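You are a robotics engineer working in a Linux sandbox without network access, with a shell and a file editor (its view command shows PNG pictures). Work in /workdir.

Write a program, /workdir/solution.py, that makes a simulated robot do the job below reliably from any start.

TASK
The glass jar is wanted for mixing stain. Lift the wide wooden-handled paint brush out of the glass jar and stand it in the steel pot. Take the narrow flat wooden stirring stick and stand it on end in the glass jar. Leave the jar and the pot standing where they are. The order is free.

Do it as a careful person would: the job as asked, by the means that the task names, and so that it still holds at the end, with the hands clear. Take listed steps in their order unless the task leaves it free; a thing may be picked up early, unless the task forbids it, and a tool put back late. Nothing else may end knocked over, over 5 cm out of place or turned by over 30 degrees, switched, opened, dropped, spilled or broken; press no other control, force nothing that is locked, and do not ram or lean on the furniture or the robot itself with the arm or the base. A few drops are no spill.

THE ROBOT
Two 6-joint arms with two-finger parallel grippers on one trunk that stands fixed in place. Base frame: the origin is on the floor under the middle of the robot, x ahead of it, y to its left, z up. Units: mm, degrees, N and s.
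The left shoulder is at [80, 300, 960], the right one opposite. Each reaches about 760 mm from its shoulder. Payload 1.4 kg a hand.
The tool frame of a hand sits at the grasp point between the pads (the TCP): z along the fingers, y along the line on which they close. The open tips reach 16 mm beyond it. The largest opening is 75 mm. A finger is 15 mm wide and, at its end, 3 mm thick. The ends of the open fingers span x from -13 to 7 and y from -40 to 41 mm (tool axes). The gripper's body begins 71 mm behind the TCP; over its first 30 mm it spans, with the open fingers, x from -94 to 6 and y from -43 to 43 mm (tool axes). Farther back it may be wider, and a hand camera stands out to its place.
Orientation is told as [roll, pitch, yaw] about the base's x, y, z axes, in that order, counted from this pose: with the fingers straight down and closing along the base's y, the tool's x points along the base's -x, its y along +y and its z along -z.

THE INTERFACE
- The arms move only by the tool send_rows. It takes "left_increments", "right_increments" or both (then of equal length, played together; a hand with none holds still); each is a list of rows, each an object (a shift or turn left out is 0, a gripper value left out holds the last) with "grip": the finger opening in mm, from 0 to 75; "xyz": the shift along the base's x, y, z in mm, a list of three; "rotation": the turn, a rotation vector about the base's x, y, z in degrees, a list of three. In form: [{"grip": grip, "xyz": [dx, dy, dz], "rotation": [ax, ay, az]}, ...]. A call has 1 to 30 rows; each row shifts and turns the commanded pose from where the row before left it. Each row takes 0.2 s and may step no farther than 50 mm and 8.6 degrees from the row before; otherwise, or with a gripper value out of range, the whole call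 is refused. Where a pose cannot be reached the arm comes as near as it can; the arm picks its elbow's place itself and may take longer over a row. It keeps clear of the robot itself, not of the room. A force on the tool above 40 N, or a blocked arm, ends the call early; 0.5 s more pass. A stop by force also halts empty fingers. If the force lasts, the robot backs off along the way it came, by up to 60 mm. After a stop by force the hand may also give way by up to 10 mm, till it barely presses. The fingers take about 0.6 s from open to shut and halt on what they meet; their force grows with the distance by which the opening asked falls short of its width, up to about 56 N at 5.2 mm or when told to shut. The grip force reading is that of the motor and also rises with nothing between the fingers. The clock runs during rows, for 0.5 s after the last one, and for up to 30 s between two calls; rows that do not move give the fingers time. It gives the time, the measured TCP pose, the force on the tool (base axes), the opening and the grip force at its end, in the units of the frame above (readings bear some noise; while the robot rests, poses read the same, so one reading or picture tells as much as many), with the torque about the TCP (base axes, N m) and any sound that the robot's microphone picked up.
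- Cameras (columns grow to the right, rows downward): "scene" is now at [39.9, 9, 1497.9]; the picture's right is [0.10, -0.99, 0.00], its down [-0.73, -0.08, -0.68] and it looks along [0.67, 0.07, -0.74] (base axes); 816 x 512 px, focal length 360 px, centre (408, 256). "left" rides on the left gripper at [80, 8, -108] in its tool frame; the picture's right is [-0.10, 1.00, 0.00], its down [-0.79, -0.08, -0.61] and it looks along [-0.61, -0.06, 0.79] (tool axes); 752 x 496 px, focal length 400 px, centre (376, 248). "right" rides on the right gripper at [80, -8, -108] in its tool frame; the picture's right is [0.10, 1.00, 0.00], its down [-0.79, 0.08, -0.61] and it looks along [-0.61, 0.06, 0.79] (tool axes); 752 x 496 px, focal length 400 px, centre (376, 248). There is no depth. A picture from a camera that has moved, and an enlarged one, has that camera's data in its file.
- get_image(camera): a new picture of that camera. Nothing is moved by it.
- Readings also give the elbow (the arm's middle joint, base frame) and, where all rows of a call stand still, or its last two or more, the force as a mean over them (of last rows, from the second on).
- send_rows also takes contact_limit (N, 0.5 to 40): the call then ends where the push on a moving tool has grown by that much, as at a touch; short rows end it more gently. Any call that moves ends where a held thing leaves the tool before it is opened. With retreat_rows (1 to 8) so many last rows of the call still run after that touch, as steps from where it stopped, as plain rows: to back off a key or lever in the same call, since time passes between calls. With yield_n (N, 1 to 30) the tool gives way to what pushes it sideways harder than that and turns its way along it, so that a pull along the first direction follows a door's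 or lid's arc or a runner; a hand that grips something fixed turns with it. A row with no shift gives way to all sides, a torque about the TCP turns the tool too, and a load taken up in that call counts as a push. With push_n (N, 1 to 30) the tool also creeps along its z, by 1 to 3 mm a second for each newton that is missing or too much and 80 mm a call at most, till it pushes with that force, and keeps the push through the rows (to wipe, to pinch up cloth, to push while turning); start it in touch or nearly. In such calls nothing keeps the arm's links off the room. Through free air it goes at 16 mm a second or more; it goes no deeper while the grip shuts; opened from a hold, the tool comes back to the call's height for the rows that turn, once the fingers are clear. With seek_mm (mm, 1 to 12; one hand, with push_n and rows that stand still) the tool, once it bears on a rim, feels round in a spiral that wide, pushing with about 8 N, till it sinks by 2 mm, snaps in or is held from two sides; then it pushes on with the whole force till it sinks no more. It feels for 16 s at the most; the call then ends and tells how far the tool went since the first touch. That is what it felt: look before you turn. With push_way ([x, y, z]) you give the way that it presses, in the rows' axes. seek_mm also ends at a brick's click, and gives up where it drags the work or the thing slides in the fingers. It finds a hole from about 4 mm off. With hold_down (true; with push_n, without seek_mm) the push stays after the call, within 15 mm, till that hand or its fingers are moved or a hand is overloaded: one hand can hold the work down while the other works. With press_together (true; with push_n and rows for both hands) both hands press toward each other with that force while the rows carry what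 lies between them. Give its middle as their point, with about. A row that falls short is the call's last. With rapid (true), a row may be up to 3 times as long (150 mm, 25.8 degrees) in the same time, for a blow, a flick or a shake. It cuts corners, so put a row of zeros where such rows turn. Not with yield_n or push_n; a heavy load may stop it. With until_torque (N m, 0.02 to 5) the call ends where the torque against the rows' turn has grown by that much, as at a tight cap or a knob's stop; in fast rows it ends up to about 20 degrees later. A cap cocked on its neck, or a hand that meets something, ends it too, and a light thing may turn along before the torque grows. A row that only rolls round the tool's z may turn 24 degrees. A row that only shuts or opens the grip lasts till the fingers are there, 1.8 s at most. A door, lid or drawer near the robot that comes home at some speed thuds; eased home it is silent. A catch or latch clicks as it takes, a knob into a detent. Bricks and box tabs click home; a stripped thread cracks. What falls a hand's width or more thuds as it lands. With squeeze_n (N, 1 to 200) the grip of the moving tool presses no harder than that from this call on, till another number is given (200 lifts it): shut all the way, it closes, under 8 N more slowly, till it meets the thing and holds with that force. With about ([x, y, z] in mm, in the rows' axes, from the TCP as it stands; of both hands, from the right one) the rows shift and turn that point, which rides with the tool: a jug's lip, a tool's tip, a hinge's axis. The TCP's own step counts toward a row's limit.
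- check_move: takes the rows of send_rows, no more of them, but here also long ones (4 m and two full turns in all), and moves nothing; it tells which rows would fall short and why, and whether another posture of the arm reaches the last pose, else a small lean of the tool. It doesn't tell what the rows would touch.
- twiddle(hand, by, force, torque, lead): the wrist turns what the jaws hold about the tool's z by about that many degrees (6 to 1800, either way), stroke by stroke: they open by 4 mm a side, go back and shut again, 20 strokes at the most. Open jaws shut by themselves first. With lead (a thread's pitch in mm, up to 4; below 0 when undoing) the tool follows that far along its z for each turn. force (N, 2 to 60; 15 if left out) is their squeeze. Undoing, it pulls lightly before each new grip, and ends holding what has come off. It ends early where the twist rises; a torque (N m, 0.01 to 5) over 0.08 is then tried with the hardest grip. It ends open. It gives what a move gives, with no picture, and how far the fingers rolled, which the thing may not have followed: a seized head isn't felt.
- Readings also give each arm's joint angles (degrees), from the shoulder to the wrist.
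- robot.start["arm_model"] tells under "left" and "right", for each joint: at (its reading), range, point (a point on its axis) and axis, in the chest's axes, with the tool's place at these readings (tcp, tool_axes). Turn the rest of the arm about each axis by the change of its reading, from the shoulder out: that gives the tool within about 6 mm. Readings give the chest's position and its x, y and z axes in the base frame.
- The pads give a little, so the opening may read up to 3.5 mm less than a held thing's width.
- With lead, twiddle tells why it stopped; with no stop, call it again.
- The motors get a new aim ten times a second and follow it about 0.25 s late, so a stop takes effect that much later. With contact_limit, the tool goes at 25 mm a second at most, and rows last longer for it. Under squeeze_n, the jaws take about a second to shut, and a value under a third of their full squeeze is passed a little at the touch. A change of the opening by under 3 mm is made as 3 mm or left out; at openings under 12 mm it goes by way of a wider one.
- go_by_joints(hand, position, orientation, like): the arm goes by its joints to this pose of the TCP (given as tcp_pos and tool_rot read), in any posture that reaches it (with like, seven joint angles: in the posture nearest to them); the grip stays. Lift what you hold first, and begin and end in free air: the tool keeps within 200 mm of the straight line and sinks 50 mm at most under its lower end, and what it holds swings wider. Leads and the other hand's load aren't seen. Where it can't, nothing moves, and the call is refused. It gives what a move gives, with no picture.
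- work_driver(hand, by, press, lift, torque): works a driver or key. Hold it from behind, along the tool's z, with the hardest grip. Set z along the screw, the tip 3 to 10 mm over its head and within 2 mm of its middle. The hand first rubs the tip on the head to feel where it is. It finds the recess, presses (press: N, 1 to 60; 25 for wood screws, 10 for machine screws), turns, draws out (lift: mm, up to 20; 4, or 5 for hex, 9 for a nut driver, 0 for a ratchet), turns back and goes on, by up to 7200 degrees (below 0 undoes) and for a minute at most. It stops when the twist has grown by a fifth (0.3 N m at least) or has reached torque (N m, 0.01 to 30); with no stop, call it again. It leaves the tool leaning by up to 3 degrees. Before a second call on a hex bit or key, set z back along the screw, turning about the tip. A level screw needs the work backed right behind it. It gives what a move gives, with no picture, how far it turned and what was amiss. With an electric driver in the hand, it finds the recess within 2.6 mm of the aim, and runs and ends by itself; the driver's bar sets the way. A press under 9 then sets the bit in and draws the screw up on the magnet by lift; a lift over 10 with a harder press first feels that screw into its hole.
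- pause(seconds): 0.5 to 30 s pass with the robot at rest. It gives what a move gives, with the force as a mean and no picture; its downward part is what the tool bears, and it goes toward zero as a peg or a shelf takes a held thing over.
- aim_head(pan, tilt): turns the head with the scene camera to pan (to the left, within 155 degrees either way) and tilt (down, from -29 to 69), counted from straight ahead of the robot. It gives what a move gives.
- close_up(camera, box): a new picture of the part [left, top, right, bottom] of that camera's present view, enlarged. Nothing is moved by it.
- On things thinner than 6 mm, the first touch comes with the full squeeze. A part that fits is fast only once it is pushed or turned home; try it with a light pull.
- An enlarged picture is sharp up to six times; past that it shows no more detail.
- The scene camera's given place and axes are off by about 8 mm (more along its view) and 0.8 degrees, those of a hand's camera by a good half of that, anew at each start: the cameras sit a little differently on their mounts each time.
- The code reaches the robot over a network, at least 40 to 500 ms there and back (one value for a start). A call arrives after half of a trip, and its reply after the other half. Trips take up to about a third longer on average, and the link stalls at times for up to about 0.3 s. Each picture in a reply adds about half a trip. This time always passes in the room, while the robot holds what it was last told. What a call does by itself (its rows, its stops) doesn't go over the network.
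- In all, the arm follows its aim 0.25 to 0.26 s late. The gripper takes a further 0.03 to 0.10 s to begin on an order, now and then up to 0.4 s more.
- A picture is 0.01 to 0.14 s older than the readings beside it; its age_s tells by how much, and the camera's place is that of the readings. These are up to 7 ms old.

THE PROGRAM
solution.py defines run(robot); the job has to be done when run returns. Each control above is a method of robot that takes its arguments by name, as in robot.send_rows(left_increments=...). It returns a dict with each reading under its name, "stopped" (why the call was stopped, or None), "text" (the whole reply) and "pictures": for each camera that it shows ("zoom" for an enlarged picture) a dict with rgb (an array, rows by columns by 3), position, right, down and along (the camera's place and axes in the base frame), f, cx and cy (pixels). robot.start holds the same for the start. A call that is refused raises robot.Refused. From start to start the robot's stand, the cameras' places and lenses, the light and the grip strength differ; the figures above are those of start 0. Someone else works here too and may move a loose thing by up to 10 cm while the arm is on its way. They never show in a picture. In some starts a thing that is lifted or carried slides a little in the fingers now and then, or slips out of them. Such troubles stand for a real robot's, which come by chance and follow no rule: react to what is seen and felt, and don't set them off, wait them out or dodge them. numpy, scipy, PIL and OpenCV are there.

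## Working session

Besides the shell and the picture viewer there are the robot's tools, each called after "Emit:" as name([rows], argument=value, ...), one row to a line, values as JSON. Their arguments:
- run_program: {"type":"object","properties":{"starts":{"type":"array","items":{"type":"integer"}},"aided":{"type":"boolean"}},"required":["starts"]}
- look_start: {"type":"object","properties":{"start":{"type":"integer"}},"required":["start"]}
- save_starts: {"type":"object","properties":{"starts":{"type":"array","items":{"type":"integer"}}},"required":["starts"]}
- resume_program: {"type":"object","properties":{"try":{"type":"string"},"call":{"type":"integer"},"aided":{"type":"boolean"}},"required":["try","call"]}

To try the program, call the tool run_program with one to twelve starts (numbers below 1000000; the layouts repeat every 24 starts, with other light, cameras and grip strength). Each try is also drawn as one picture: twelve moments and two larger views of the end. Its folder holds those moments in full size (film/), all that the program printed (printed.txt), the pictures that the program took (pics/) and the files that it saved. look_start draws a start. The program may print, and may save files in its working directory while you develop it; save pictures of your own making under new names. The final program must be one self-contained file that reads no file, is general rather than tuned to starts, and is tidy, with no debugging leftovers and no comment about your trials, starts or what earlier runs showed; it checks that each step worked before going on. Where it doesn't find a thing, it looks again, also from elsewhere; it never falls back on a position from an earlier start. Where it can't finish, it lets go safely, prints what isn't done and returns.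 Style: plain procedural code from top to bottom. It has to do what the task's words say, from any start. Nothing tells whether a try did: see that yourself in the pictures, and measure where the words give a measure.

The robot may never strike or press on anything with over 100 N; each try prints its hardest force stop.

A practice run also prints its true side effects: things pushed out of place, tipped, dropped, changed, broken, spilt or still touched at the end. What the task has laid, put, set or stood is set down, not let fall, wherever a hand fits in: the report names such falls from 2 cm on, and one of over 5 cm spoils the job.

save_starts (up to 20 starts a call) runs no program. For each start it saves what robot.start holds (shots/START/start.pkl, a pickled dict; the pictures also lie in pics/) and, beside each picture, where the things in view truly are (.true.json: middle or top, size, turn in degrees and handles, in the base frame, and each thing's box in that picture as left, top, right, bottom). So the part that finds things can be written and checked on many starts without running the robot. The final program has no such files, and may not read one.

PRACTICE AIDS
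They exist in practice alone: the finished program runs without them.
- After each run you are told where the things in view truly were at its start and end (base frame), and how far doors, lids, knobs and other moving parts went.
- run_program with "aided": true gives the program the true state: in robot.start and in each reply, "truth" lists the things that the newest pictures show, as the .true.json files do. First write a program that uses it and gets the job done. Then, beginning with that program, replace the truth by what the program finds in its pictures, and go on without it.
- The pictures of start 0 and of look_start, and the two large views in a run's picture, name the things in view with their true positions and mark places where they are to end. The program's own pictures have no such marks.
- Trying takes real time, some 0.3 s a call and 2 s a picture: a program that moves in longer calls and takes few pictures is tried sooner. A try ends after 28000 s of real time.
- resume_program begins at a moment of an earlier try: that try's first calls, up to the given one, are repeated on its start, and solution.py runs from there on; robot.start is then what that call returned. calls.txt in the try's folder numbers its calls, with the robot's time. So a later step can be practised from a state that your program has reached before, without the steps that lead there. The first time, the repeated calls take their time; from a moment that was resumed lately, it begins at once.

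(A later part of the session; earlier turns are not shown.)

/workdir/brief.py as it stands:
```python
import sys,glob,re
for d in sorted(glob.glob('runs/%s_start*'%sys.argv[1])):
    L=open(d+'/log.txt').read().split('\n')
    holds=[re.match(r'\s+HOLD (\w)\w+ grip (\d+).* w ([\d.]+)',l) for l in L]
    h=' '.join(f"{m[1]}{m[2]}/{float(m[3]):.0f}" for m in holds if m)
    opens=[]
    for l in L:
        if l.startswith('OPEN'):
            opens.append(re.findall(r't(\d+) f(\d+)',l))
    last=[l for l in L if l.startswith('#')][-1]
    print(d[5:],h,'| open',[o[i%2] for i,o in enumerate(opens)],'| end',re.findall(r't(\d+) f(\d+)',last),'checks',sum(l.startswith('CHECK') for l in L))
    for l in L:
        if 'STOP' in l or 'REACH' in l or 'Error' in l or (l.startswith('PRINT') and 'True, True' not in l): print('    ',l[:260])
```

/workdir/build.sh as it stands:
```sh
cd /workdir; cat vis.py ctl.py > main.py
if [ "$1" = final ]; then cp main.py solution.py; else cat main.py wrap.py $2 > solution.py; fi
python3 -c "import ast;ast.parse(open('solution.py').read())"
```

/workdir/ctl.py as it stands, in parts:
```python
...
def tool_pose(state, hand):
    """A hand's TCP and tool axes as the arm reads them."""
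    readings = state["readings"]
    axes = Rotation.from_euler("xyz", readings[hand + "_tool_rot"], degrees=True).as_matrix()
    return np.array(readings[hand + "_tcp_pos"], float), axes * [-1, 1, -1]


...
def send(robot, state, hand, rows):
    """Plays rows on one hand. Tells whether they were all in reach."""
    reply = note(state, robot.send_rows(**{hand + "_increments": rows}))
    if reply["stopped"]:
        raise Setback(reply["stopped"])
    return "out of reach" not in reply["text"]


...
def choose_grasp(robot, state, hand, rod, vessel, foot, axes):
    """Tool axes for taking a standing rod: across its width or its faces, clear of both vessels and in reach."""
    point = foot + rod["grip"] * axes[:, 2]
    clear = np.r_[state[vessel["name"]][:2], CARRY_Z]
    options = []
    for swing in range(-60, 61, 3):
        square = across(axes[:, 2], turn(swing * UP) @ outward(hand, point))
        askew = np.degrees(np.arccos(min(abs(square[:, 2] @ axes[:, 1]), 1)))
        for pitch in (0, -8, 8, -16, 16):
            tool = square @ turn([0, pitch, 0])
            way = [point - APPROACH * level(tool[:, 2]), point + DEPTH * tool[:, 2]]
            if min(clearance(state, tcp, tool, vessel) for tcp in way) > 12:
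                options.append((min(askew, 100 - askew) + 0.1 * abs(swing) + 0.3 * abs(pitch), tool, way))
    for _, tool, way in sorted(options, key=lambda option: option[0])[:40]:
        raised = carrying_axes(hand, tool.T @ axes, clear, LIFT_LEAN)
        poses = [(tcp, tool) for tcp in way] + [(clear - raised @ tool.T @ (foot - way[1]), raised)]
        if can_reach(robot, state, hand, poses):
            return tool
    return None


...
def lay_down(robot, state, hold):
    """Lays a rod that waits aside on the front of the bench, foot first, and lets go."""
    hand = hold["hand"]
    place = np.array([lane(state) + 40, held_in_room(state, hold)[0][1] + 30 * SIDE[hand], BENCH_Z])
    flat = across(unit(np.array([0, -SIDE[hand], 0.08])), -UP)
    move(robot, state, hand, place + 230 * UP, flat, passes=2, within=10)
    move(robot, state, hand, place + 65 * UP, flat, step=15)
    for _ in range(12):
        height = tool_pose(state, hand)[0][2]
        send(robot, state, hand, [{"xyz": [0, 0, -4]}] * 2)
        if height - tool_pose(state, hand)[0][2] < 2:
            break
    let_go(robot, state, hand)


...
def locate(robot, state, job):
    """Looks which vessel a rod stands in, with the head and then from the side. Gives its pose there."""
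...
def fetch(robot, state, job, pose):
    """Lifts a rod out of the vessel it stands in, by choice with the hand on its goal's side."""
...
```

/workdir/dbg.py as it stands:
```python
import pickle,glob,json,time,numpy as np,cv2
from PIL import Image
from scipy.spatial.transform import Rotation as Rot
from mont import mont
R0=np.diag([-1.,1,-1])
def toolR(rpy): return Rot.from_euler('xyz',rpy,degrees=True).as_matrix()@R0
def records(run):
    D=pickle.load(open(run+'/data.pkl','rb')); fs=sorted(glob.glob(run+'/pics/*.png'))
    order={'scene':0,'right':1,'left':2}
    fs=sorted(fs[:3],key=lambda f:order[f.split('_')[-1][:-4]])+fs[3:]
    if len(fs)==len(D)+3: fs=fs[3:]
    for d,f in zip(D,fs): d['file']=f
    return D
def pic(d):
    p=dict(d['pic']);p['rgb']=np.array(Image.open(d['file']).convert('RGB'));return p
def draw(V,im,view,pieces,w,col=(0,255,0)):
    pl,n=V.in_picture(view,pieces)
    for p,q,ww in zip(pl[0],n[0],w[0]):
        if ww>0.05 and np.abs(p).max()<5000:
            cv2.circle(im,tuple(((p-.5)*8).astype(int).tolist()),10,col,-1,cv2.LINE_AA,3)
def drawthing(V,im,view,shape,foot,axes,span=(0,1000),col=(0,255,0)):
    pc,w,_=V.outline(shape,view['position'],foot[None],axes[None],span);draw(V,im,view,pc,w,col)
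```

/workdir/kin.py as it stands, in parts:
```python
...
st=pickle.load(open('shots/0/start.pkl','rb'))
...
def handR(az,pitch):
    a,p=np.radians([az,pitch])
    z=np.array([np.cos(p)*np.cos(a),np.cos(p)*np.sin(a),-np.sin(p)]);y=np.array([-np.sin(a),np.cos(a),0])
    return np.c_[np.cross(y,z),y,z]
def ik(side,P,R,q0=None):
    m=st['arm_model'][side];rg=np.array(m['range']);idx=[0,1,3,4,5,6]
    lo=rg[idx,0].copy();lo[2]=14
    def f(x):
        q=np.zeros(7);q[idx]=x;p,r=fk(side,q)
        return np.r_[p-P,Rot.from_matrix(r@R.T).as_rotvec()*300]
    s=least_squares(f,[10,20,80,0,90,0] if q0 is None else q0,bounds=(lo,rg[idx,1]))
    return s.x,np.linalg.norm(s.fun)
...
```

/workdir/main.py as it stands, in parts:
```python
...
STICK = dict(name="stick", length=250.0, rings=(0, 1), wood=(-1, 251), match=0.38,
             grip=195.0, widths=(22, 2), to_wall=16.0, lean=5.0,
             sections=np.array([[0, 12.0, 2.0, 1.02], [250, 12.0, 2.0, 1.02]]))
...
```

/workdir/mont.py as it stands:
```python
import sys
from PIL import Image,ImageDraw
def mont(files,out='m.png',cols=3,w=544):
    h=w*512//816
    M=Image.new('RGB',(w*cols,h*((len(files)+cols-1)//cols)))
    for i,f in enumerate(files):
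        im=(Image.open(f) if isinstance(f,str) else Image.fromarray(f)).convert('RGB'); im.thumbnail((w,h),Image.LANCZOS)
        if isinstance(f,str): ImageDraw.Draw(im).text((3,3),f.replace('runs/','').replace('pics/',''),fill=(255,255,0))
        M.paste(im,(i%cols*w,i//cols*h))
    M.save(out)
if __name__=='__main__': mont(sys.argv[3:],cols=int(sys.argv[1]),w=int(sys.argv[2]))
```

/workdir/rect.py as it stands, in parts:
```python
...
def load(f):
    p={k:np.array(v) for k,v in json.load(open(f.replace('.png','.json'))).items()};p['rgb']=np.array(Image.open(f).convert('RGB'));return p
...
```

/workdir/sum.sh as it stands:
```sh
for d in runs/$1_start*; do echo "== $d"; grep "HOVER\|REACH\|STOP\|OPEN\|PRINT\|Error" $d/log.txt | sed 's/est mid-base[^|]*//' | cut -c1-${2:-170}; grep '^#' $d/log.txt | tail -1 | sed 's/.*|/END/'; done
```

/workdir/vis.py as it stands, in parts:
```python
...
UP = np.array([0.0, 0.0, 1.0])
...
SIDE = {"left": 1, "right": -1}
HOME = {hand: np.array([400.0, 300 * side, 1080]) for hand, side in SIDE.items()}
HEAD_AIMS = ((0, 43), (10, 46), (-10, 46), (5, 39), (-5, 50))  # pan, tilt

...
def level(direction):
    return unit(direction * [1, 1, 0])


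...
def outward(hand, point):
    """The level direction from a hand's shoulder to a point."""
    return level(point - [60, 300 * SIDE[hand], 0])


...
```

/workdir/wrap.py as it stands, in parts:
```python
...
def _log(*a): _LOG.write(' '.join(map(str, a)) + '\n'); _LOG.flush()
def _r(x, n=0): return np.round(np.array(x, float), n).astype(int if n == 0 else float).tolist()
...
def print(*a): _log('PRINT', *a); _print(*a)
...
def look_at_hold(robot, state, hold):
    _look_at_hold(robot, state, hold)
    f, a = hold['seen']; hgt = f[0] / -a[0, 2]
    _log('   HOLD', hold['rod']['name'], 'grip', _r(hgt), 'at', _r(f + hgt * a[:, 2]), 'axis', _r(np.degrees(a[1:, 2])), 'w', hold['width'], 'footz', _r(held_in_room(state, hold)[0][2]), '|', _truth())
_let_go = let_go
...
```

View /workdir/m.png

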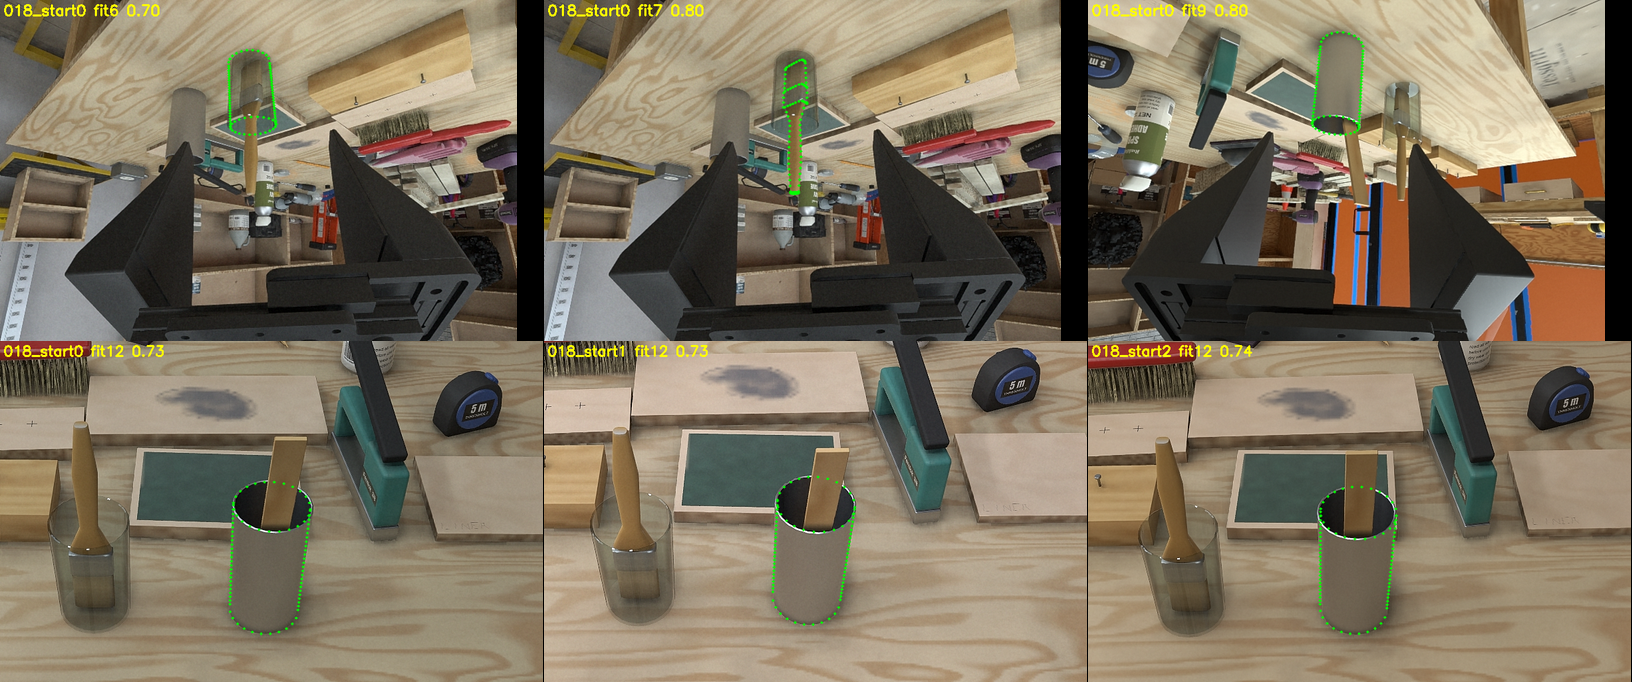

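```bash
cd /workdir && python3 - <<'E'
import pickle,glob,re,numpy as np
from dbg import toolR
for lay in range(4):
  print('layout',lay)
  for r in sorted(glob.glob('runs/01[5-8]_start*')):
    if int(r.split('start')[1])%4!=lay: continue
    D=pickle.load(open(r+'/data.pkl','rb'));o=[]
    for i,d in enumerate(D[:-1]):
        if 'take' in d['where']:
            n=n+1 if 'take' in D[i-1]['where'] else 1
            if 'take' not in D[i+1]['where']:
                h=d['cam'];z=toolR(d['state'][h+'_tool_rot'])[:,2]
                o.append(f"{h[0]} n{n} elbow {d['state'][h+'_joint angles'][3]:.0f} az {np.degrees(np.arctan2(z[1],z[0])):.0f}")
    m={h:min(d['state'][h+'_joint angles'][3] for d in D) for h in ('left','right')}
    print('  ',r[5:],' | '.join(o),m)
E
```

```text
layout 0
   015_start24 l n3 elbow 73 az 2 | r n3 elbow 54 az -1 {'left': 56.4, 'right': 54.1}
   016_start28 l n3 elbow 73 az 1 | r n3 elbow 47 az 2 | r n3 elbow 65 az 15 {'left': 55.0, 'right': 47.0}
   016_start32 l n3 elbow 67 az 1 | r n3 elbow 53 az 1 {'left': 60.1, 'right': 52.4}
   016_start36 l n3 elbow 66 az -5 | r n5 elbow 51 az -3 {'left': 52.2, 'right': 48.7}
   017_start40 l n3 elbow 60 az 3 | r n3 elbow 49 az 0 {'left': 56.7, 'right': 49.1}
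   017_start44 l n3 elbow 74 az 1 | r n5 elbow 58 az 1 {'left': 50.8, 'right': 53.8}
   017_start48 l n4 elbow 76 az -3 | r n3 elbow 54 az 1 {'left': 55.2, 'right': 53.8}
   018_start0 l n3 elbow 76 az -2 | r n3 elbow 53 az -2 {'left': 65.7, 'right': 53.1}
layout 1
   015_start13 l n3 elbow 96 az 1 | r n3 elbow 82 az -4 {'left': 87.8, 'right': 81.4}
   015_start17 l n3 elbow 94 az -0 | r n5 elbow 80 az -1 {'left': 87.6, 'right': 78.2}
   015_start25 l n3 elbow 96 az 1 | r n5 elbow 87 az 0 {'left': 85.8, 'right': 86.3}
   016_start29 l n3 elbow 93 az 1 | r n3 elbow 86 az 2 {'left': 88.2, 'right': 85.4}
   016_start33 l n3 elbow 97 az -1 | r n3 elbow 84 az -2 {'left': 86.7, 'right': 83.6}
   016_start37 l n3 elbow 98 az -0 | r n4 elbow 87 az 2 {'left': 88.1, 'right': 85.5}
   017_start41 l n3 elbow 96 az -2 | r n3 elbow 81 az 0 {'left': 84.0, 'right': 80.7}
   017_start45 l n3 elbow 93 az 2 | r n3 elbow 86 az -5 {'left': 88.1, 'right': 85.9}
   017_start49 l n3 elbow 97 az -1 | r n5 elbow 87 az 1 | r n3 elbow 108 az 38 {'left': 89.7, 'right': 86.5}
   018_start1 l n4 elbow 96 az 1 | r n3 elbow 84 az -3 | r n3 elbow 101 az 23 {'left': 90.3, 'right': 83.7}
layout 2
   015_start26 l n3 elbow 93 az 2 | r n3 elbow 35 az 0 {'left': 73.7, 'right': 35.1}
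   016_start30 l n3 elbow 99 az 1 | r n4 elbow 49 az -1 {'left': 82.4, 'right': 44.3}
   016_start34 l n3 elbow 94 az 0 | r n3 elbow 50 az -1 {'left': 77.0, 'right': 49.5}
   016_start38 l n3 elbow 96 az -1 | r n3 elbow 51 az -1 {'left': 77.8, 'right': 51.1}
   017_start42 l n3 elbow 95 az -1 | r n3 elbow 51 az -1 {'left': 81.3, 'right': 50.7}
   017_start46 l n3 elbow 103 az 0 | r n3 elbow 55 az 0 {'left': 76.7, 'right': 54.5}
   017_start50 l n3 elbow 95 az -0 | r n3 elbow 35 az 0 {'left': 81.8, 'right': 34.6}
   018_start2 l n3 elbow 95 az -1 | r n6 elbow 17 az -2 | r n3 elbow 30 az -2 {'left': 79.4, 'right': 15.8}
layout 3
   015_start27 l n3 elbow 86 az 0 | r n3 elbow 70 az 0 {'left': 72.0, 'right': 69.9}
   016_start31 l n3 elbow 88 az -1 | r n3 elbow 69 az 0 {'left': 79.0, 'right': 68.6}
   016_start35 l n3 elbow 86 az -3 | r n3 elbow 64 az 1 {'left': 75.1, 'right': 63.6}
   016_start39 l n3 elbow 84 az 2 | r n5 elbow 76 az 1 {'left': 76.6, 'right': 72.8}
   017_start43 l n3 elbow 83 az 2 | r n5 elbow 70 az -1 {'left': 75.4, 'right': 68.5}
   017_start47 l n3 elbow 85 az 2 | r n3 elbow 70 az -0 {'left': 71.6, 'right': 70.2}
   017_start51 l n3 elbow 87 az 0 | r n3 elbow 69 az -0 | r n5 elbow 56 az 35 {'left': 74.3, 'right': 55.7}
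```

```bash
cd /workdir && python3 - <<'E'
from kin import *
for P in [(650,80),(600,130),(600,80)]:
    for az in (0,6,12,18):
        R=handR(az,0);p=np.array([*P,1006.])+7*R[:,2];out=p-[60,-300,1006];out/=np.linalg.norm(out);o=[]
        for m in (0,20,30,40,50,60):
            q,e=ik('right',p+m*out,R,[45,60,60,-20,135,0]);o.append(f"{q[2]:.0f}{'!' if e>2 else ''}")
        print(P,az,o)
print(st['arm_model']['right']['range'])
E
```

```text
(650, 80) 0 ['51', '34', '14', '14!', '14!', '14!']
(650, 80) 6 ['58', '44', '34', '14', '14!', '14!']
(650, 80) 12 ['62', '50', '43', '32', '14!', '14!']
(650, 80) 18 ['66', '55', '48', '40', '26', '14!']
(600, 130) 0 ['51', '34', '14', '14!', '14!', '14!']
(600, 130) 6 ['59', '46', '36', '17', '14!', '14!']
(600, 130) 12 ['64', '53', '46', '37', '18', '14!']
(600, 130) 18 ['68', '58', '52', '44', '35', '14']
(600, 80) 0 ['71', '61', '56', '49', '41', '30']
(600, 80) 6 ['76', '67', '62', '56', '50', '42']
(600, 80) 12 ['80', '71', '67', '62', '56', '49']
(600, 80) 18 ['83', '75', '70', '65', '60', '54']
[[-148.0, 173.0], [-88.0, 118.0], [0.0, 0.0], [2.0, 175.0], [-88.0, 88.0], [2.0, 178.0], [-118.0, 118.0]]
```

```bash
cd /workdir && python3 - <<'E'
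def edit(f,*pairs):
    c=open(f).read()
    for a,b in pairs:
        assert c.count(a)==1,(a,c.count(a));c=c.replace(a,b)
    open(f,'w').write(c)
edit('vis.py',('''HOME = {hand''','''SHOULDER = {hand: np.array([60.0, 300 * side, 960]) for hand, side in SIDE.items()}
HOME = {hand'''),('level(point - [60, 300 * SIDE[hand], 0])','level(point - SHOULDER[hand])'),
('''HEAD_AIMS =''','''WRIST = 190.0  # distance from the TCP back to the wrist
EASY_REACH = 532.0  # with the wrist further from the shoulder than this, the arm is nearly straight
HEAD_AIMS ='''))
edit('ctl.py',('''                options.append((min(askew, 100 - askew) + 0.1 * abs(swing) + 0.3 * abs(pitch), tool, way))
''','''                stretch = max(np.linalg.norm(way[1] - WRIST * tool[:, 2] - SHOULDER[hand]) - EASY_REACH, 0)
                cost = min(askew, 100 - askew) + 0.1 * abs(swing) + 0.3 * abs(pitch) + stretch
                options.append((cost, tool, way))
'''),('place + 230 * UP, flat, passes=2','place + 190 * UP, flat, passes=2'))
edit('wrap.py',("'axis', _r(np.degrees(a[1:, 2])),","'axis', _r(np.degrees(a[1:, 2])), 'roll', _r(np.degrees(np.arctan2(a[2, 0], a[1, 0]))),"))
edit('brief.py',('''if 'STOP' in l or 'REACH' in l or 'Error' in l or (l.startswith('PRINT') and 'True, True' not in l)''','''if 'STOP' in l or 'REACH' in l or 'Error' in l or (l.startswith('PRINT') and 'Done:' not in l)'''))
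E
sh build.sh dev
```

```text
(no output)
```

Emit:
run_program(starts=[2,26,50,40,48,28,45,51], aided=true)

```text
start 2: the program ran to its end; ended at 207 s after 124 calls; force stops 0; side effects: none; picture: runs/019_start2/film.png
truly, at the start (base frame, mm): stain brush middle [600.0, 130.0, 959.0], turned -90.0 degrees; stick pot middle [600.0, -30.0, 915.0], turned -90.0 degrees; stir stick middle [575.0, -30.0, 975.0], turned -90.0 degrees; brush jar middle [600.0, 130.0, 905.0], turned -90.0 degrees; toe kick block middle [735.0, 290.0, 869.0], turned -90.0 degrees; drawer liner panel middle [760.0, -290.0, 856.0], turned -90.0 degrees; staple gun middle [780.0, -150.0, 894.0], turned -82.0 degrees; staple gun lever middle [779.0, -150.0, 967.0], turned to -0.0 degrees (shut 0.0, open 19.0); wall cleat middle [725.0, 580.0, 869.0], turned -88.0 degrees
truly, at the end (base frame, mm): stain brush middle [581.0, -31.0, 958.0], turned -80.0 degrees; stick pot middle [600.0, -30.0, 915.0], turned -90.0 degrees; stir stick middle [569.0, 134.0, 977.0], turned -100.0 degrees; brush jar middle [600.0, 130.0, 905.0], turned -90.0 degrees; nail middle [745.0, 240.0, 898.0], slid to 0.0 (shut 0.0, open 14.0); toe kick block middle [735.0, 290.0, 869.0], turned -90.0 degrees
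truly, parts that move: staple gun lever turns from 0 (shut) to 19 (open) degrees: -0 at the start, -0 to -0 on the way, -0 at the end; nail slides from 0 (shut) to 14 (open) mm: 0 at the start, 0 to 0 on the way, 0 at the end
Done: the brush stands in the pot and the stick in the jar.

start 26: the program ran to its end; ended at 178 s after 123 calls; force stops 0; side effects: none; picture: runs/019_start26/film.png
truly, at the start (base frame, mm): stain brush middle [600.0, 130.0, 959.0], turned -90.0 degrees; stick pot middle [600.0, -30.0, 915.0], turned -90.0 degrees; stir stick middle [575.0, -30.0, 975.0], turned -90.0 degrees; brush jar middle [600.0, 130.0, 905.0], turned -90.0 degrees; toe kick block middle [735.0, 290.0, 869.0], turned -90.0 degrees; drawer liner panel middle [760.0, -290.0, 856.0], turned -90.0 degrees; staple gun middle [780.0, -150.0, 894.0], turned -82.0 degrees; staple gun lever middle [779.0, -150.0, 967.0], turned to -0.0 degrees (shut 0.0, open 19.0); wall cleat middle [725.0, 580.0, 869.0], turned -88.0 degrees
truly, at the end (base frame, mm): stain brush middle [604.0, -28.0, 959.0], turned -79.0 degrees; stick pot middle [600.0, -30.0, 915.0], turned -90.0 degrees; stir stick middle [569.0, 132.0, 978.0], turned -96.0 degrees; brush jar middle [599.0, 130.0, 905.0], turned -89.0 degrees; nail middle [745.0, 240.0, 898.0], slid to 0.0 (shut 0.0, open 14.0); toe kick block middle [735.0, 290.0, 869.0], turned -90.0 degrees
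truly, parts that move: staple gun lever turns from 0 (shut) to 19 (open) degrees: -0 at the start, -0 to -0 on the way, -0 at the end; nail slides from 0 (shut) to 14 (open) mm: 0 at the start, 0 to 0 on the way, 0 at the end
Done: the brush stands in the pot and the stick in the jar.

start 50: the program ran to its end; ended at 185 s after 125 calls; force stops 0; side effects: none; picture: runs/019_start50/film.png
truly, at the start (base frame, mm): stain brush middle [600.0, 130.0, 959.0], turned -90.0 degrees; stick pot middle [600.0, -30.0, 915.0], turned -90.0 degrees; stir stick middle [575.0, -30.0, 975.0], turned -90.0 degrees; brush jar middle [600.0, 130.0, 905.0], turned -90.0 degrees; toe kick block middle [735.0, 290.0, 869.0], turned -90.0 degrees; drawer liner panel middle [760.0, -290.0, 856.0], turned -90.0 degrees; staple gun middle [780.0, -150.0, 894.0], turned -82.0 degrees; staple gun lever middle [779.0, -150.0, 967.0], turned to -0.0 degrees (shut 0.0, open 19.0); wall cleat middle [725.0, 580.0, 869.0], turned -88.0 degrees
truly, at the end (base frame, mm): stain brush middle [585.0, -28.0, 959.0], turned -75.0 degrees; stick pot middle [600.0, -30.0, 915.0], turned -90.0 degrees; stir stick middle [570.0, 137.0, 977.0], turned -105.0 degrees; brush jar middle [600.0, 130.0, 905.0], turned -91.0 degrees; nail middle [745.0, 240.0, 898.0], slid to 0.0 (shut 0.0, open 14.0); toe kick block middle [735.0, 290.0, 869.0], turned -90.0 degrees; staple gun lever middle [779.0, -150.0, 967.0], turned to -0.0 degrees (shut 0.0, open 19.0)
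truly, parts that move: staple gun lever turns from 0 (shut) to 19 (open) degrees: -0 at the start, -0 to -0 on the way, -0 at the end; nail slides from 0 (shut) to 14 (open) mm: 0 at the start, 0 to 0 on the way, 0 at the end
Done: the brush stands in the pot and the stick in the jar.

start 40: the program ran to its end; ended at 188 s after 128 calls; force stops 0; side effects: none; picture: runs/019_start40/film.png
truly, at the start (base frame, mm): stain brush middle [650.0, 80.0, 959.0], turned -90.0 degrees; stick pot middle [650.0, -80.0, 915.0], turned -90.0 degrees; stir stick middle [625.0, -80.0, 975.0], turned -90.0 degrees; brush jar middle [650.0, 80.0, 905.0], turned -90.0 degrees; toe kick block middle [785.0, 240.0, 869.0], turned -90.0 degrees; drawer liner panel middle [810.0, -340.0, 856.0], turned -90.0 degrees; staple gun middle [830.0, -200.0, 894.0], turned -82.0 degrees; wall cleat middle [775.0, 530.0, 869.0], turned -88.0 degrees
truly, at the end (base frame, mm): stain brush middle [646.0, -76.0, 959.0], turned -77.0 degrees; stick pot middle [650.0, -80.0, 915.0], turned -90.0 degrees; stir stick middle [621.0, 89.0, 977.0], turned -107.0 degrees; brush jar middle [650.0, 80.0, 905.0], turned -90.0 degrees
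truly, parts that move: staple gun lever turns from 0 (shut) to 19 (open) degrees: -0 at the start, -0 to -0 on the way, -0 at the end; nail slides from 0 (shut) to 14 (open) mm: 0 at the start, 0 to 0 on the way, 0 at the end
Done: the brush stands in the pot and the stick in the jar.

start 48: the program ran to its end; ended at 162 s after 125 calls; force stops 0; side effects: none; picture: runs/019_start48/film.png
truly, at the start (base frame, mm): stain brush middle [650.0, 80.0, 959.0], turned -90.0 degrees; stick pot middle [650.0, -80.0, 915.0], turned -90.0 degrees; stir stick middle [625.0, -80.0, 975.0], turned -90.0 degrees; brush jar middle [650.0, 80.0, 905.0], turned -90.0 degrees; toe kick block middle [785.0, 240.0, 869.0], turned -90.0 degrees; drawer liner panel middle [810.0, -340.0, 856.0], turned -90.0 degrees; staple gun middle [830.0, -200.0, 894.0], turned -82.0 degrees; wall cleat middle [775.0, 530.0, 869.0], turned -88.0 degrees
truly, at the end (base frame, mm): stain brush middle [647.0, -77.0, 959.0], turned -74.0 degrees; stick pot middle [650.0, -80.0, 915.0], turned -90.0 degrees; stir stick middle [623.0, 91.0, 978.0], turned -112.0 degrees; brush jar middle [650.0, 80.0, 905.0], turned -90.0 degrees; toe kick block middle [785.0, 240.0, 869.0], turned -90.0 degrees; nail middle [795.0, 190.0, 898.0], slid to 0.0 (shut 0.0, open 14.0)
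truly, parts that move: staple gun lever turns from 0 (shut) to 19 (open) degrees: -0 at the start, -0 to -0 on the way, -0 at the end; nail slides from 0 (shut) to 14 (open) mm: 0 at the start, 0 to 0 on the way, 0 at the end; screw slides from 0 (shut) to 16 (open) mm: 0 at the start, 0 to 0 on the way, 0 at the end
Done: the brush stands in the pot and the stick in the jar.

start 28: the program ran to its end; ended at 156 s after 118 calls; force stops 0; side effects: none; picture: runs/019_start28/film.png
truly, at the start (base frame, mm): stain brush middle [650.0, 80.0, 959.0], turned -90.0 degrees; stick pot middle [650.0, -80.0, 915.0], turned -90.0 degrees; stir stick middle [625.0, -80.0, 975.0], turned -90.0 degrees; brush jar middle [650.0, 80.0, 905.0], turned -90.0 degrees; toe kick block middle [785.0, 240.0, 869.0], turned -90.0 degrees; drawer liner panel middle [810.0, -340.0, 856.0], turned -90.0 degrees; staple gun middle [830.0, -200.0, 894.0], turned -82.0 degrees; wall cleat middle [775.0, 530.0, 869.0], turned -88.0 degrees
truly, at the end (base frame, mm): stain brush middle [647.0, -74.0, 959.0], turned -82.0 degrees; stick pot middle [650.0, -80.0, 915.0], turned -90.0 degrees; stir stick middle [622.0, 86.0, 979.0], turned -105.0 degrees; brush jar middle [650.0, 80.0, 905.0], turned -90.0 degrees; toe kick block middle [785.0, 240.0, 869.0], turned -90.0 degrees; nail middle [795.0, 190.0, 898.0], slid to 0.0 (shut 0.0, open 14.0)
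truly, parts that move: staple gun lever turns from 0 (shut) to 19 (open) degrees: -0 at the start, -0 to -0 on the way, -0 at the end; nail slides from 0 (shut) to 14 (open) mm: 0 at the start, 0 to 0 on the way, 0 at the end
Done: the brush stands in the pot and the stick in the jar.

start 45: the program ran to its end; ended at 150 s after 111 calls; force stops 0; side effects: none; picture: runs/019_start45/film.png
truly, at the start (base frame, mm): stain brush middle [550.0, 80.0, 959.0], turned -90.0 degrees; stick pot middle [550.0, -80.0, 915.0], turned -90.0 degrees; stir stick middle [525.0, -80.0, 975.0], turned -90.0 degrees; brush jar middle [550.0, 80.0, 905.0], turned -90.0 degrees; toe kick block middle [685.0, 240.0, 869.0], turned -90.0 degrees; drawer liner panel middle [710.0, -340.0, 856.0], turned -90.0 degrees; staple gun middle [730.0, -200.0, 894.0], turned -82.0 degrees; staple gun lever middle [729.0, -200.0, 967.0], turned to -0.0 degrees (shut 0.0, open 19.0); wall cleat middle [675.0, 530.0, 869.0], turned -88.0 degrees; felted display panel middle [710.0, -40.0, 859.0], turned -92.0 degrees; shelf pin rail middle [810.0, 230.0, 859.0], turned -87.0 degrees
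truly, at the end (base frame, mm): stain brush middle [557.0, -79.0, 959.0], turned -63.0 degrees; stick pot middle [552.0, -83.0, 915.0], turned -85.0 degrees; stir stick middle [518.0, 95.0, 967.0], turned -114.0 degrees; brush jar middle [547.0, 81.0, 905.0], turned -84.0 degrees; staple gun lever middle [729.0, -200.0, 967.0], turned to -0.0 degrees (shut 0.0, open 19.0); staple gun middle [730.0, -200.0, 894.0], turned -82.0 degrees; drawer liner panel middle [710.0, -340.0, 856.0], turned -90.0 degrees; toe kick block middle [685.0, 240.0, 869.0], turned -90.0 degrees; wall cleat middle [675.0, 530.0, 869.0], turned -88.0 degrees; felted display panel middle [710.0, -40.0, 859.0], turned -92.0 degrees
truly, parts that move: staple gun lever turns from 0 (shut) to 19 (open) degrees: -0 at the start, -0 to -0 on the way, -0 at the end; nail slides from 0 (shut) to 14 (open) mm: 0 at the start, 0 to 0 on the way, 0 at the end; spray adhesive button slides from 0 (shut) to 3 (open) mm: -0 at the start, -0 to -0 on the way, -0 at the end
Done: the brush stands in the pot and the stick in the jar.

start 51: the program ran to its end; ended at 174 s after 122 calls; force stops 0; side effects: none; picture: runs/019_start51/film.png
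truly, at the start (base frame, mm): stain brush middle [600.0, 80.0, 959.0], turned -90.0 degrees; stick pot middle [600.0, -80.0, 915.0], turned -90.0 degrees; stir stick middle [575.0, -80.0, 975.0], turned -90.0 degrees; brush jar middle [600.0, 80.0, 905.0], turned -90.0 degrees; toe kick block middle [735.0, 240.0, 869.0], turned -90.0 degrees; drawer liner panel middle [760.0, -340.0, 856.0], turned -90.0 degrees; staple gun middle [780.0, -200.0, 894.0], turned -82.0 degrees; wall cleat middle [725.0, 530.0, 869.0], turned -88.0 degrees; staple gun lever middle [779.0, -200.0, 967.0], turned to -0.0 degrees (shut 0.0, open 19.0); felted display panel middle [760.0, -40.0, 859.0], turned -92.0 degrees
truly, at the end (base frame, mm): stain brush middle [605.0, -76.0, 959.0], turned -71.0 degrees; stick pot middle [600.0, -80.0, 915.0], turned -90.0 degrees; stir stick middle [626.0, 63.0, 967.0], turned -120.0 degrees; brush jar middle [599.0, 80.0, 905.0], turned -90.0 degrees; toe kick block middle [735.0, 240.0, 869.0], turned -90.0 degrees; staple gun lever middle [779.0, -200.0, 967.0], turned to -0.0 degrees (shut 0.0, open 19.0); staple gun middle [780.0, -200.0, 894.0], turned -82.0 degrees; drawer liner panel middle [760.0, -340.0, 856.0], turned -90.0 degrees; wall cleat middle [725.0, 530.0, 869.0], turned -88.0 degrees
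truly, parts that move: staple gun lever turns from 0 (shut) to 19 (open) degrees: -0 at the start, -0 to -0 on the way, -0 at the end; nail slides from 0 (shut) to 14 (open) mm: 0 at the start, 0 to 0 on the way, 0 at the end
Done: the brush stands in the pot and the stick in the jar.
```

```bash
cd /workdir && python3 brief.py 019 | cut -c1-200; for d in runs/019_start*; do echo -n "${d:9} "; grep "HOLD brush" $d/log.txt | sed 's/.*roll \([-0-9]*\) w \([0-9.]*\).*/\1:\2/' | tr '\n' ' '; grep "put>centre_over>centre_over>fit_near" $d/log.txt | sed 's/.*\] //; s/ (.*//' | tr '\n' ' '; grep "fit_standing" $d/log.txt | sed 's/.*\] //; s/ (.*//' | tr '\n' '/'; echo; done; for s in 45 51; do echo == $s; grep -v "fit[0-9]" runs/019_start$s/log.txt | sed 's/advance>//; s/brush \[[^]]*\] y[-0-9]* t[0-9]* f[0-9]* //' | awk '/HOVER stick/{p=1} p' | grep -B8 -A5 OPEN | cut -c1-140; done
```

```text
019_start2 s194/22 s195/22 s194/22 b154/21 b153/21 b153/21 b153/21 b153/21 s195/22 s195/22 | open [('3', '854'), ('9', '854')] | end [('10', '853'), ('11', '854')] checks 2
019_start26 s197/21 s199/22 s199/22 b150/21 b151/21 b151/21 b152/21 s201/22 s203/22 | open [('2', '854'), ('7', '854')] | end [('0', '854'), ('9', '854')] checks 2
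019_start28 s194/21 s194/21 s194/21 b154/20 b155/21 b154/21 b154/21 s195/21 | open [('2', '854'), ('4', '854')] | end [('0', '854'), ('6', '854')] checks 2
019_start40 s190/22 s192/22 s190/22 b153/20 b186/14 b187/14 b189/14 b189/14 b189/14 s191/22 s191/22 | open [('3', '854'), ('10', '854')] | end [('0', '854'), ('11', '854')] checks 2
019_start45 s193/22 s193/22 s192/22 b153/21 b152/21 b152/21 b152/21 s193/22 s193/22 | open [('7', '854'), ('10', '854')] | end [('0', '854'), ('27', '854')] checks 2
019_start48 s195/22 s197/22 s195/22 b155/20 b156/20 b156/20 b156/20 s197/22 s199/22 | open [('2', '854'), ('6', '854')] | end [('0', '854'), ('8', '854')] checks 2
019_start50 s195/22 s196/22 s196/22 b151/21 b190/13 b191/13 b192/13 b193/13 s196/22 s196/22 | open [('6', '853'), ('9', '854')] | end [('7', '853'), ('11', '854')] checks 2
019_start51 s195/22 s195/22 s194/22 b155/20 b155/21 b155/21 b155/21 s196/22 s197/22 | open [('2', '854'), ('5', '854')] | end [('0', '854'), ('26', '854')] checks 2
start2 10:21.3 8:21.3 8:21.3 7:21.3 7:21.3 0.87 0.86 0.82 0.92 0.93 0.88/0.85/0.99/0.91/0.98/
start26 11:21.0 10:21.0 8:21.0 7:21.0 0.86 0.87 0.96 0.96 0.88/0.84/0.96/0.87/0.96/
start28 10:20.4 10:20.7 10:20.7 9:20.7 0.92 0.90 0.94 0.94/0.83/0.97/0.94/0.97/
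start40 18:20.4 17:14.4 16:14.4 17:14.4 19:14.4 20:14.4 0.84 0.84 0.86 0.93 0.93 0.93/0.83/0.94/0.79/0.94/
start45 0:21.3 -3:21.4 -5:21.4 -7:21.4 0.88 0.86 0.96 0.95 0.81/0.80/0.95/0.81/0.95/
start48 6:20.2 5:20.3 5:20.3 5:20.3 0.87 0.90 0.95 0.97 0.91/0.88/0.96/0.94/0.96/
start50 18:20.6 17:13.3 16:13.3 18:13.3 20:13.3 0.89 0.88 0.91 0.92 0.82/0.83/0.98/0.73/0.97/
start51 3:20.3 2:20.6 0:20.6 -1:20.6 0.82 0.86 0.96 0.94 0.86/0.82/0.93/0.38/0.93/
== 45
#95 131.2 put>lower>carry l [528, 91, 1065] F[1, -1, 1] w21.8 | stick [520, 93, 999] y-113 t8 f875 [547, 81] [552, -83] 
#96 132.3 put>lower>carry l [527, 91, 1050] F[4, -2, 2] w21.8 | stick [519, 93, 985] y-113 t8 f860 [547, 81] [552, -83] 
#97 133.3 put>lower l [526, 91, 1047] F[-2, 1, 3] w21.8 | stick [519, 94, 981] y-113 t8 f857 [547, 81] [552, -83] 
#98 134.3 put>lower l [527, 92, 1044] F[2, -1, 2] w21.8 | stick [520, 93, 978] y-113 t8 f854 [547, 81] [552, -83] 
#99 135.3 put>lower l [528, 91, 1043] F[-1, 0, 4] w21.8 | stick [521, 93, 978] y-113 t9 f854 [547, 81] [552, -83] 
#100 136.3 put>lower l [528, 91, 1043] F[0, 0, 3] w21.8 | stick [522, 92, 978] y-113 t10 f854 [547, 81] [552, -83] 
#101 137.3 put>lower l [527, 91, 1043] F[-1, 0, 4] w21.8 | stick [522, 92, 977] y-113 t10 f854 [547, 81] [552, -83] 
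#102 138.3 put>lower l [527, 91, 1043] F[1, 0, -3] w21.8 | stick [522, 92, 978] y-113 t10 f854 [547, 81] [552, -83] 
OPEN left |  stick [522, 92, 978] y-113 t10 f854 [547, 81] [552, -83]
#103 139.3 put>let_go>let_go>set_grip l [528, 91, 1043] F[1, 0, 1] w22.4 | stick [522, 92, 978] y-113 t10 f854 [547, 81] [552, -83] 
#104 140.2 put>let_go>let_go>set_grip l [528, 90, 1043] F[-1, 0, -1] w22.6 | stick [522, 92, 978] y-113 t10 f854 [547, 81] [552, -83] 
#105 141.8 put>let_go>let_go>set_grip l [527, 91, 1038] F[0, 0, 0] w26.5 | stick [518, 95, 967] y-114 t27 f854 [547, 81] [552, -83] 
#106 143.1 put>let_go>let_go>set_grip l [527, 91, 1038] F[0, 0, -1] w75.0 | stick [518, 95, 967] y-114 t27 f854 [547, 81] [552, -83] 
#107 144.9 rest l [466, 120, 1061] F[3, -2, -1] w75.0 | stick [518, 95, 967] y-114 t27 f854 [547, 81] [552, -83] 
== 51
#106 153.1 put>lower l [571, 96, 1078] F[1, -1, 3] w21.8 | stick [570, 95, 993] y-112 t5 f868 [598, 81] [600, -80] 
#107 154.2 put>lower l [570, 96, 1075] F[0, 1, 2] w21.8 | stick [570, 95, 990] y-112 t5 f864 [598, 81] [600, -80] 
#108 155.2 put>lower l [571, 96, 1070] F[-1, 0, 3] w21.8 | stick [570, 94, 985] y-112 t5 f859 [598, 81] [600, -80] 
#109 156.3 put>lower l [571, 96, 1065] F[0, -1, 2] w21.8 | stick [571, 94, 980] y-112 t5 f855 [598, 81] [600, -80] 
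#110 157.4 put>lower l [571, 96, 1065] F[0, -1, 3] w21.8 | stick [571, 94, 979] y-112 t5 f854 [598, 81] [600, -80] 
#111 158.5 put>lower l [571, 96, 1064] F[0, 0, 2] w21.8 | stick [572, 94, 979] y-112 t6 f854 [598, 81] [600, -80] 
#112 159.6 put>lower l [571, 96, 1064] F[-2, 1, 3] w21.8 | stick [572, 94, 979] y-112 t6 f854 [598, 81] [600, -80] 
#113 160.6 put>lower l [572, 96, 1065] F[0, -1, -3] w21.8 | stick [572, 93, 979] y-112 t5 f854 [599, 80] [600, -80] 
OPEN left |  stick [572, 93, 979] y-112 t5 f854 [599, 80] [600, -80]
#114 162.2 put>let_go>let_go>set_grip l [571, 95, 1065] F[0, 0, -1] w22.3 | stick [572, 93, 979] y-112 t5 f854 [599, 80] [600, -80] 
#115 163.3 put>let_go>let_go>set_grip l [572, 95, 1065] F[0, 0, -1] w22.6 | stick [572, 93, 979] y-112 t5 f854 [599, 80] [600, -80] 
#116 164.9 put>let_go>let_go>set_grip l [571, 96, 1059] F[1, -1, 0] w26.1 | stick [626, 63, 967] y-120 t26 f854 [599, 80] [600, -80] 
#117 166.3 put>let_go>let_go>set_grip l [571, 96, 1058] F[0, -1, -1] w74.5 | stick [626, 63, 967] y-120 t26 f854 [599, 80] [600, -80] 
#118 168.2 rest l [508, 121, 1075] F[3, -3, 0] w74.5 | stick [626, 63, 967] y-120 t26 f854 [599, 80] [600, -80] 
```

```bash
cd /workdir && cat > rel.py <<'E'
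import glob,re,sys,numpy as np
R=[]
for d in sorted(sum((glob.glob('runs/%s_start*'%p) for p in sys.argv[1:]),[])):
    L=[l for l in open(d+'/log.txt').read().split('\n') if l.startswith(('#','OPEN'))]
    k=[i for i,l in enumerate(L) if l.startswith('OPEN left')]
    if not k: continue
    k=k[-1]
    def P(l):
        m=re.search(r'stick (\[[^]]*\]) y(-?\d+) t(\d+) f(\d+) (\[[^]]*\])',l)
        return np.array(eval(m[1]))[:2]-eval(m[5]),int(m[3]),int(m[4]),np.array(eval(m[5]))
    z=lambda l:np.array(eval(re.search(r' l (\[[^]]*\])',l)[1]))
    o,t,f,j=P(L[k]);e=P(L[k+4])
    if f>858: continue
    R.append((round(np.linalg.norm(o)-18*np.sin(np.radians(t))),t,round(np.linalg.norm(o)-125*np.sin(np.radians(t))),(z(L[k+4])-z(L[k-1])).tolist(),P(L[k-2])[1],e[1],e[0].tolist(),d[5:]))
print('rim offset, tilt, foot offset, hand shift on opening, tilt before back-off, end tilt, end middle')
for r in sorted(R): print(*r)
E
python3 rel.py 015 016 017 019
```

```text
rim offset, tilt, foot offset, hand shift on opening, tilt before back-off, end tilt, end middle
19 7 6 [-1, 0, -7] 7 12 [-27, 17] 015_start25
20 6 9 [-1, 0, -7] 6 11 [-29, 10] 017_start43
21 6 10 [-1, 0, -7] 6 25 [-27, 17] 017_start41
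21 6 10 [0, -1, -6] 6 9 [-27, 13] 016_start33
21 7 8 [0, 0, -6] 7 15 [-30, 8] 016_start30
22 6 11 [-1, 0, -7] 6 8 [-27, 11] 019_start48
22 7 9 [0, 0, -8] 7 10 [-28, 10] 016_start35
22 9 6 [0, 0, -11] 9 12 [-27, 15] 016_start29
23 6 12 [-1, 0, -8] 6 9 [-27, 12] 016_start28
23 6 12 [0, 0, -8] 6 7 [-27, 11] 017_start44
23 7 10 [-1, 0, -6] 7 10 [-27, 14] 016_start31
23 8 8 [-1, 0, -6] 8 10 [-29, 7] 016_start38
23 10 4 [-1, 0, -2] 10 14 [-29, 11] 017_start45
23 10 5 [-1, 1, -9] 10 16 [-29, 11] 017_start42
24 6 13 [-1, 0, -9] 6 8 [-26, 15] 016_start37
24 7 11 [-1, 0, -6] 7 9 [-30, 2] 019_start26
24 7 11 [0, 0, -6] 8 10 [-26, 18] 015_start13
24 8 9 [-1, 0, -12] 9 13 [-28, 15] 016_start39
24 8 9 [-1, 0, -7] 8 26 [-29, 8] 016_start34
24 8 9 [0, 0, -8] 8 11 [-27, 14] 015_start27
24 9 8 [-1, -1, -5] 9 11 [-31, 4] 019_start2
24 10 5 [0, 0, -3] 10 17 [-27, 17] 015_start17
24 10 6 [0, 0, -5] 10 27 [-29, 14] 019_start45
25 4 18 [0, 2, -7] 4 6 [-28, 6] 019_start28
25 6 13 [0, 0, -6] 6 8 [-27, 13] 015_start24
25 6 14 [0, 0, -7] 6 6 [-26, 11] 017_start47
25 6 14 [1, 1, -7] 6 7 [-27, 13] 017_start46
25 7 12 [0, 1, -6] 7 9 [-28, 10] 017_start49
25 9 8 [-2, 1, -7] 10 11 [-30, 7] 019_start50
25 9 8 [0, 0, -8] 9 10 [-29, 8] 016_start36
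26 7 13 [-2, 0, -12] 7 8 [-29, 5] 015_start26
26 8 11 [-1, 0, -12] 8 9 [-29, 9] 016_start32
26 9 9 [-1, 0, -6] 10 15 [-30, 8] 017_start50
26 10 7 [-1, 1, -13] 10 11 [-29, 9] 019_start40
28 5 19 [-1, 0, -7] 6 26 [27, -17] 019_start51
```

```bash
cd /workdir && cat > hook_rel.py <<'E'

_X = {'extra': 0, 'n': 0}
_lower = lower
def lower(robot, state, hold, vessel):
    h = _lower(robot, state, hold, vessel)
    if hold['rod'] is STICK:
        _X['extra'] = (0, 10, 18)[_X['n'] % 3]; _X['n'] += 1
        if _X['extra']: send(robot, state, hold['hand'], [{"xyz": [0, 0, _X['extra'] / 2]}] * 2)
    return h
_let_go2 = let_go
def let_go(robot, state, hand):
    z = tool_pose(state, hand)[0]; a = dict(_S['stir stick'])
    _let_go2(robot, state, hand)
    if _X['n']: _log('TRIAL', _X['extra'], hand, 'foot', a['foot_top_z'][0], 'tilt', a['tilt'], 'dz', _r(tool_pose(state, hand)[0] - z)[2], 'end', _S['stir stick']['tilt'], _r(_S['brush jar']['centre'][:2]))
_next_job = next_job
def next_job(state):
    job = _next_job(state)
    if job is None and _X['n'] < 12:
        job = state['jobs'][0]; job['again'] = True
    return job
_advance = advance
def advance(robot, state, job):
    if job.pop('again', False): fetch(robot, state, job, locate(robot, state, job))
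    else: _advance(robot, state, job)
E
sh build.sh dev hook_rel.py
```

```text
(no output)
```

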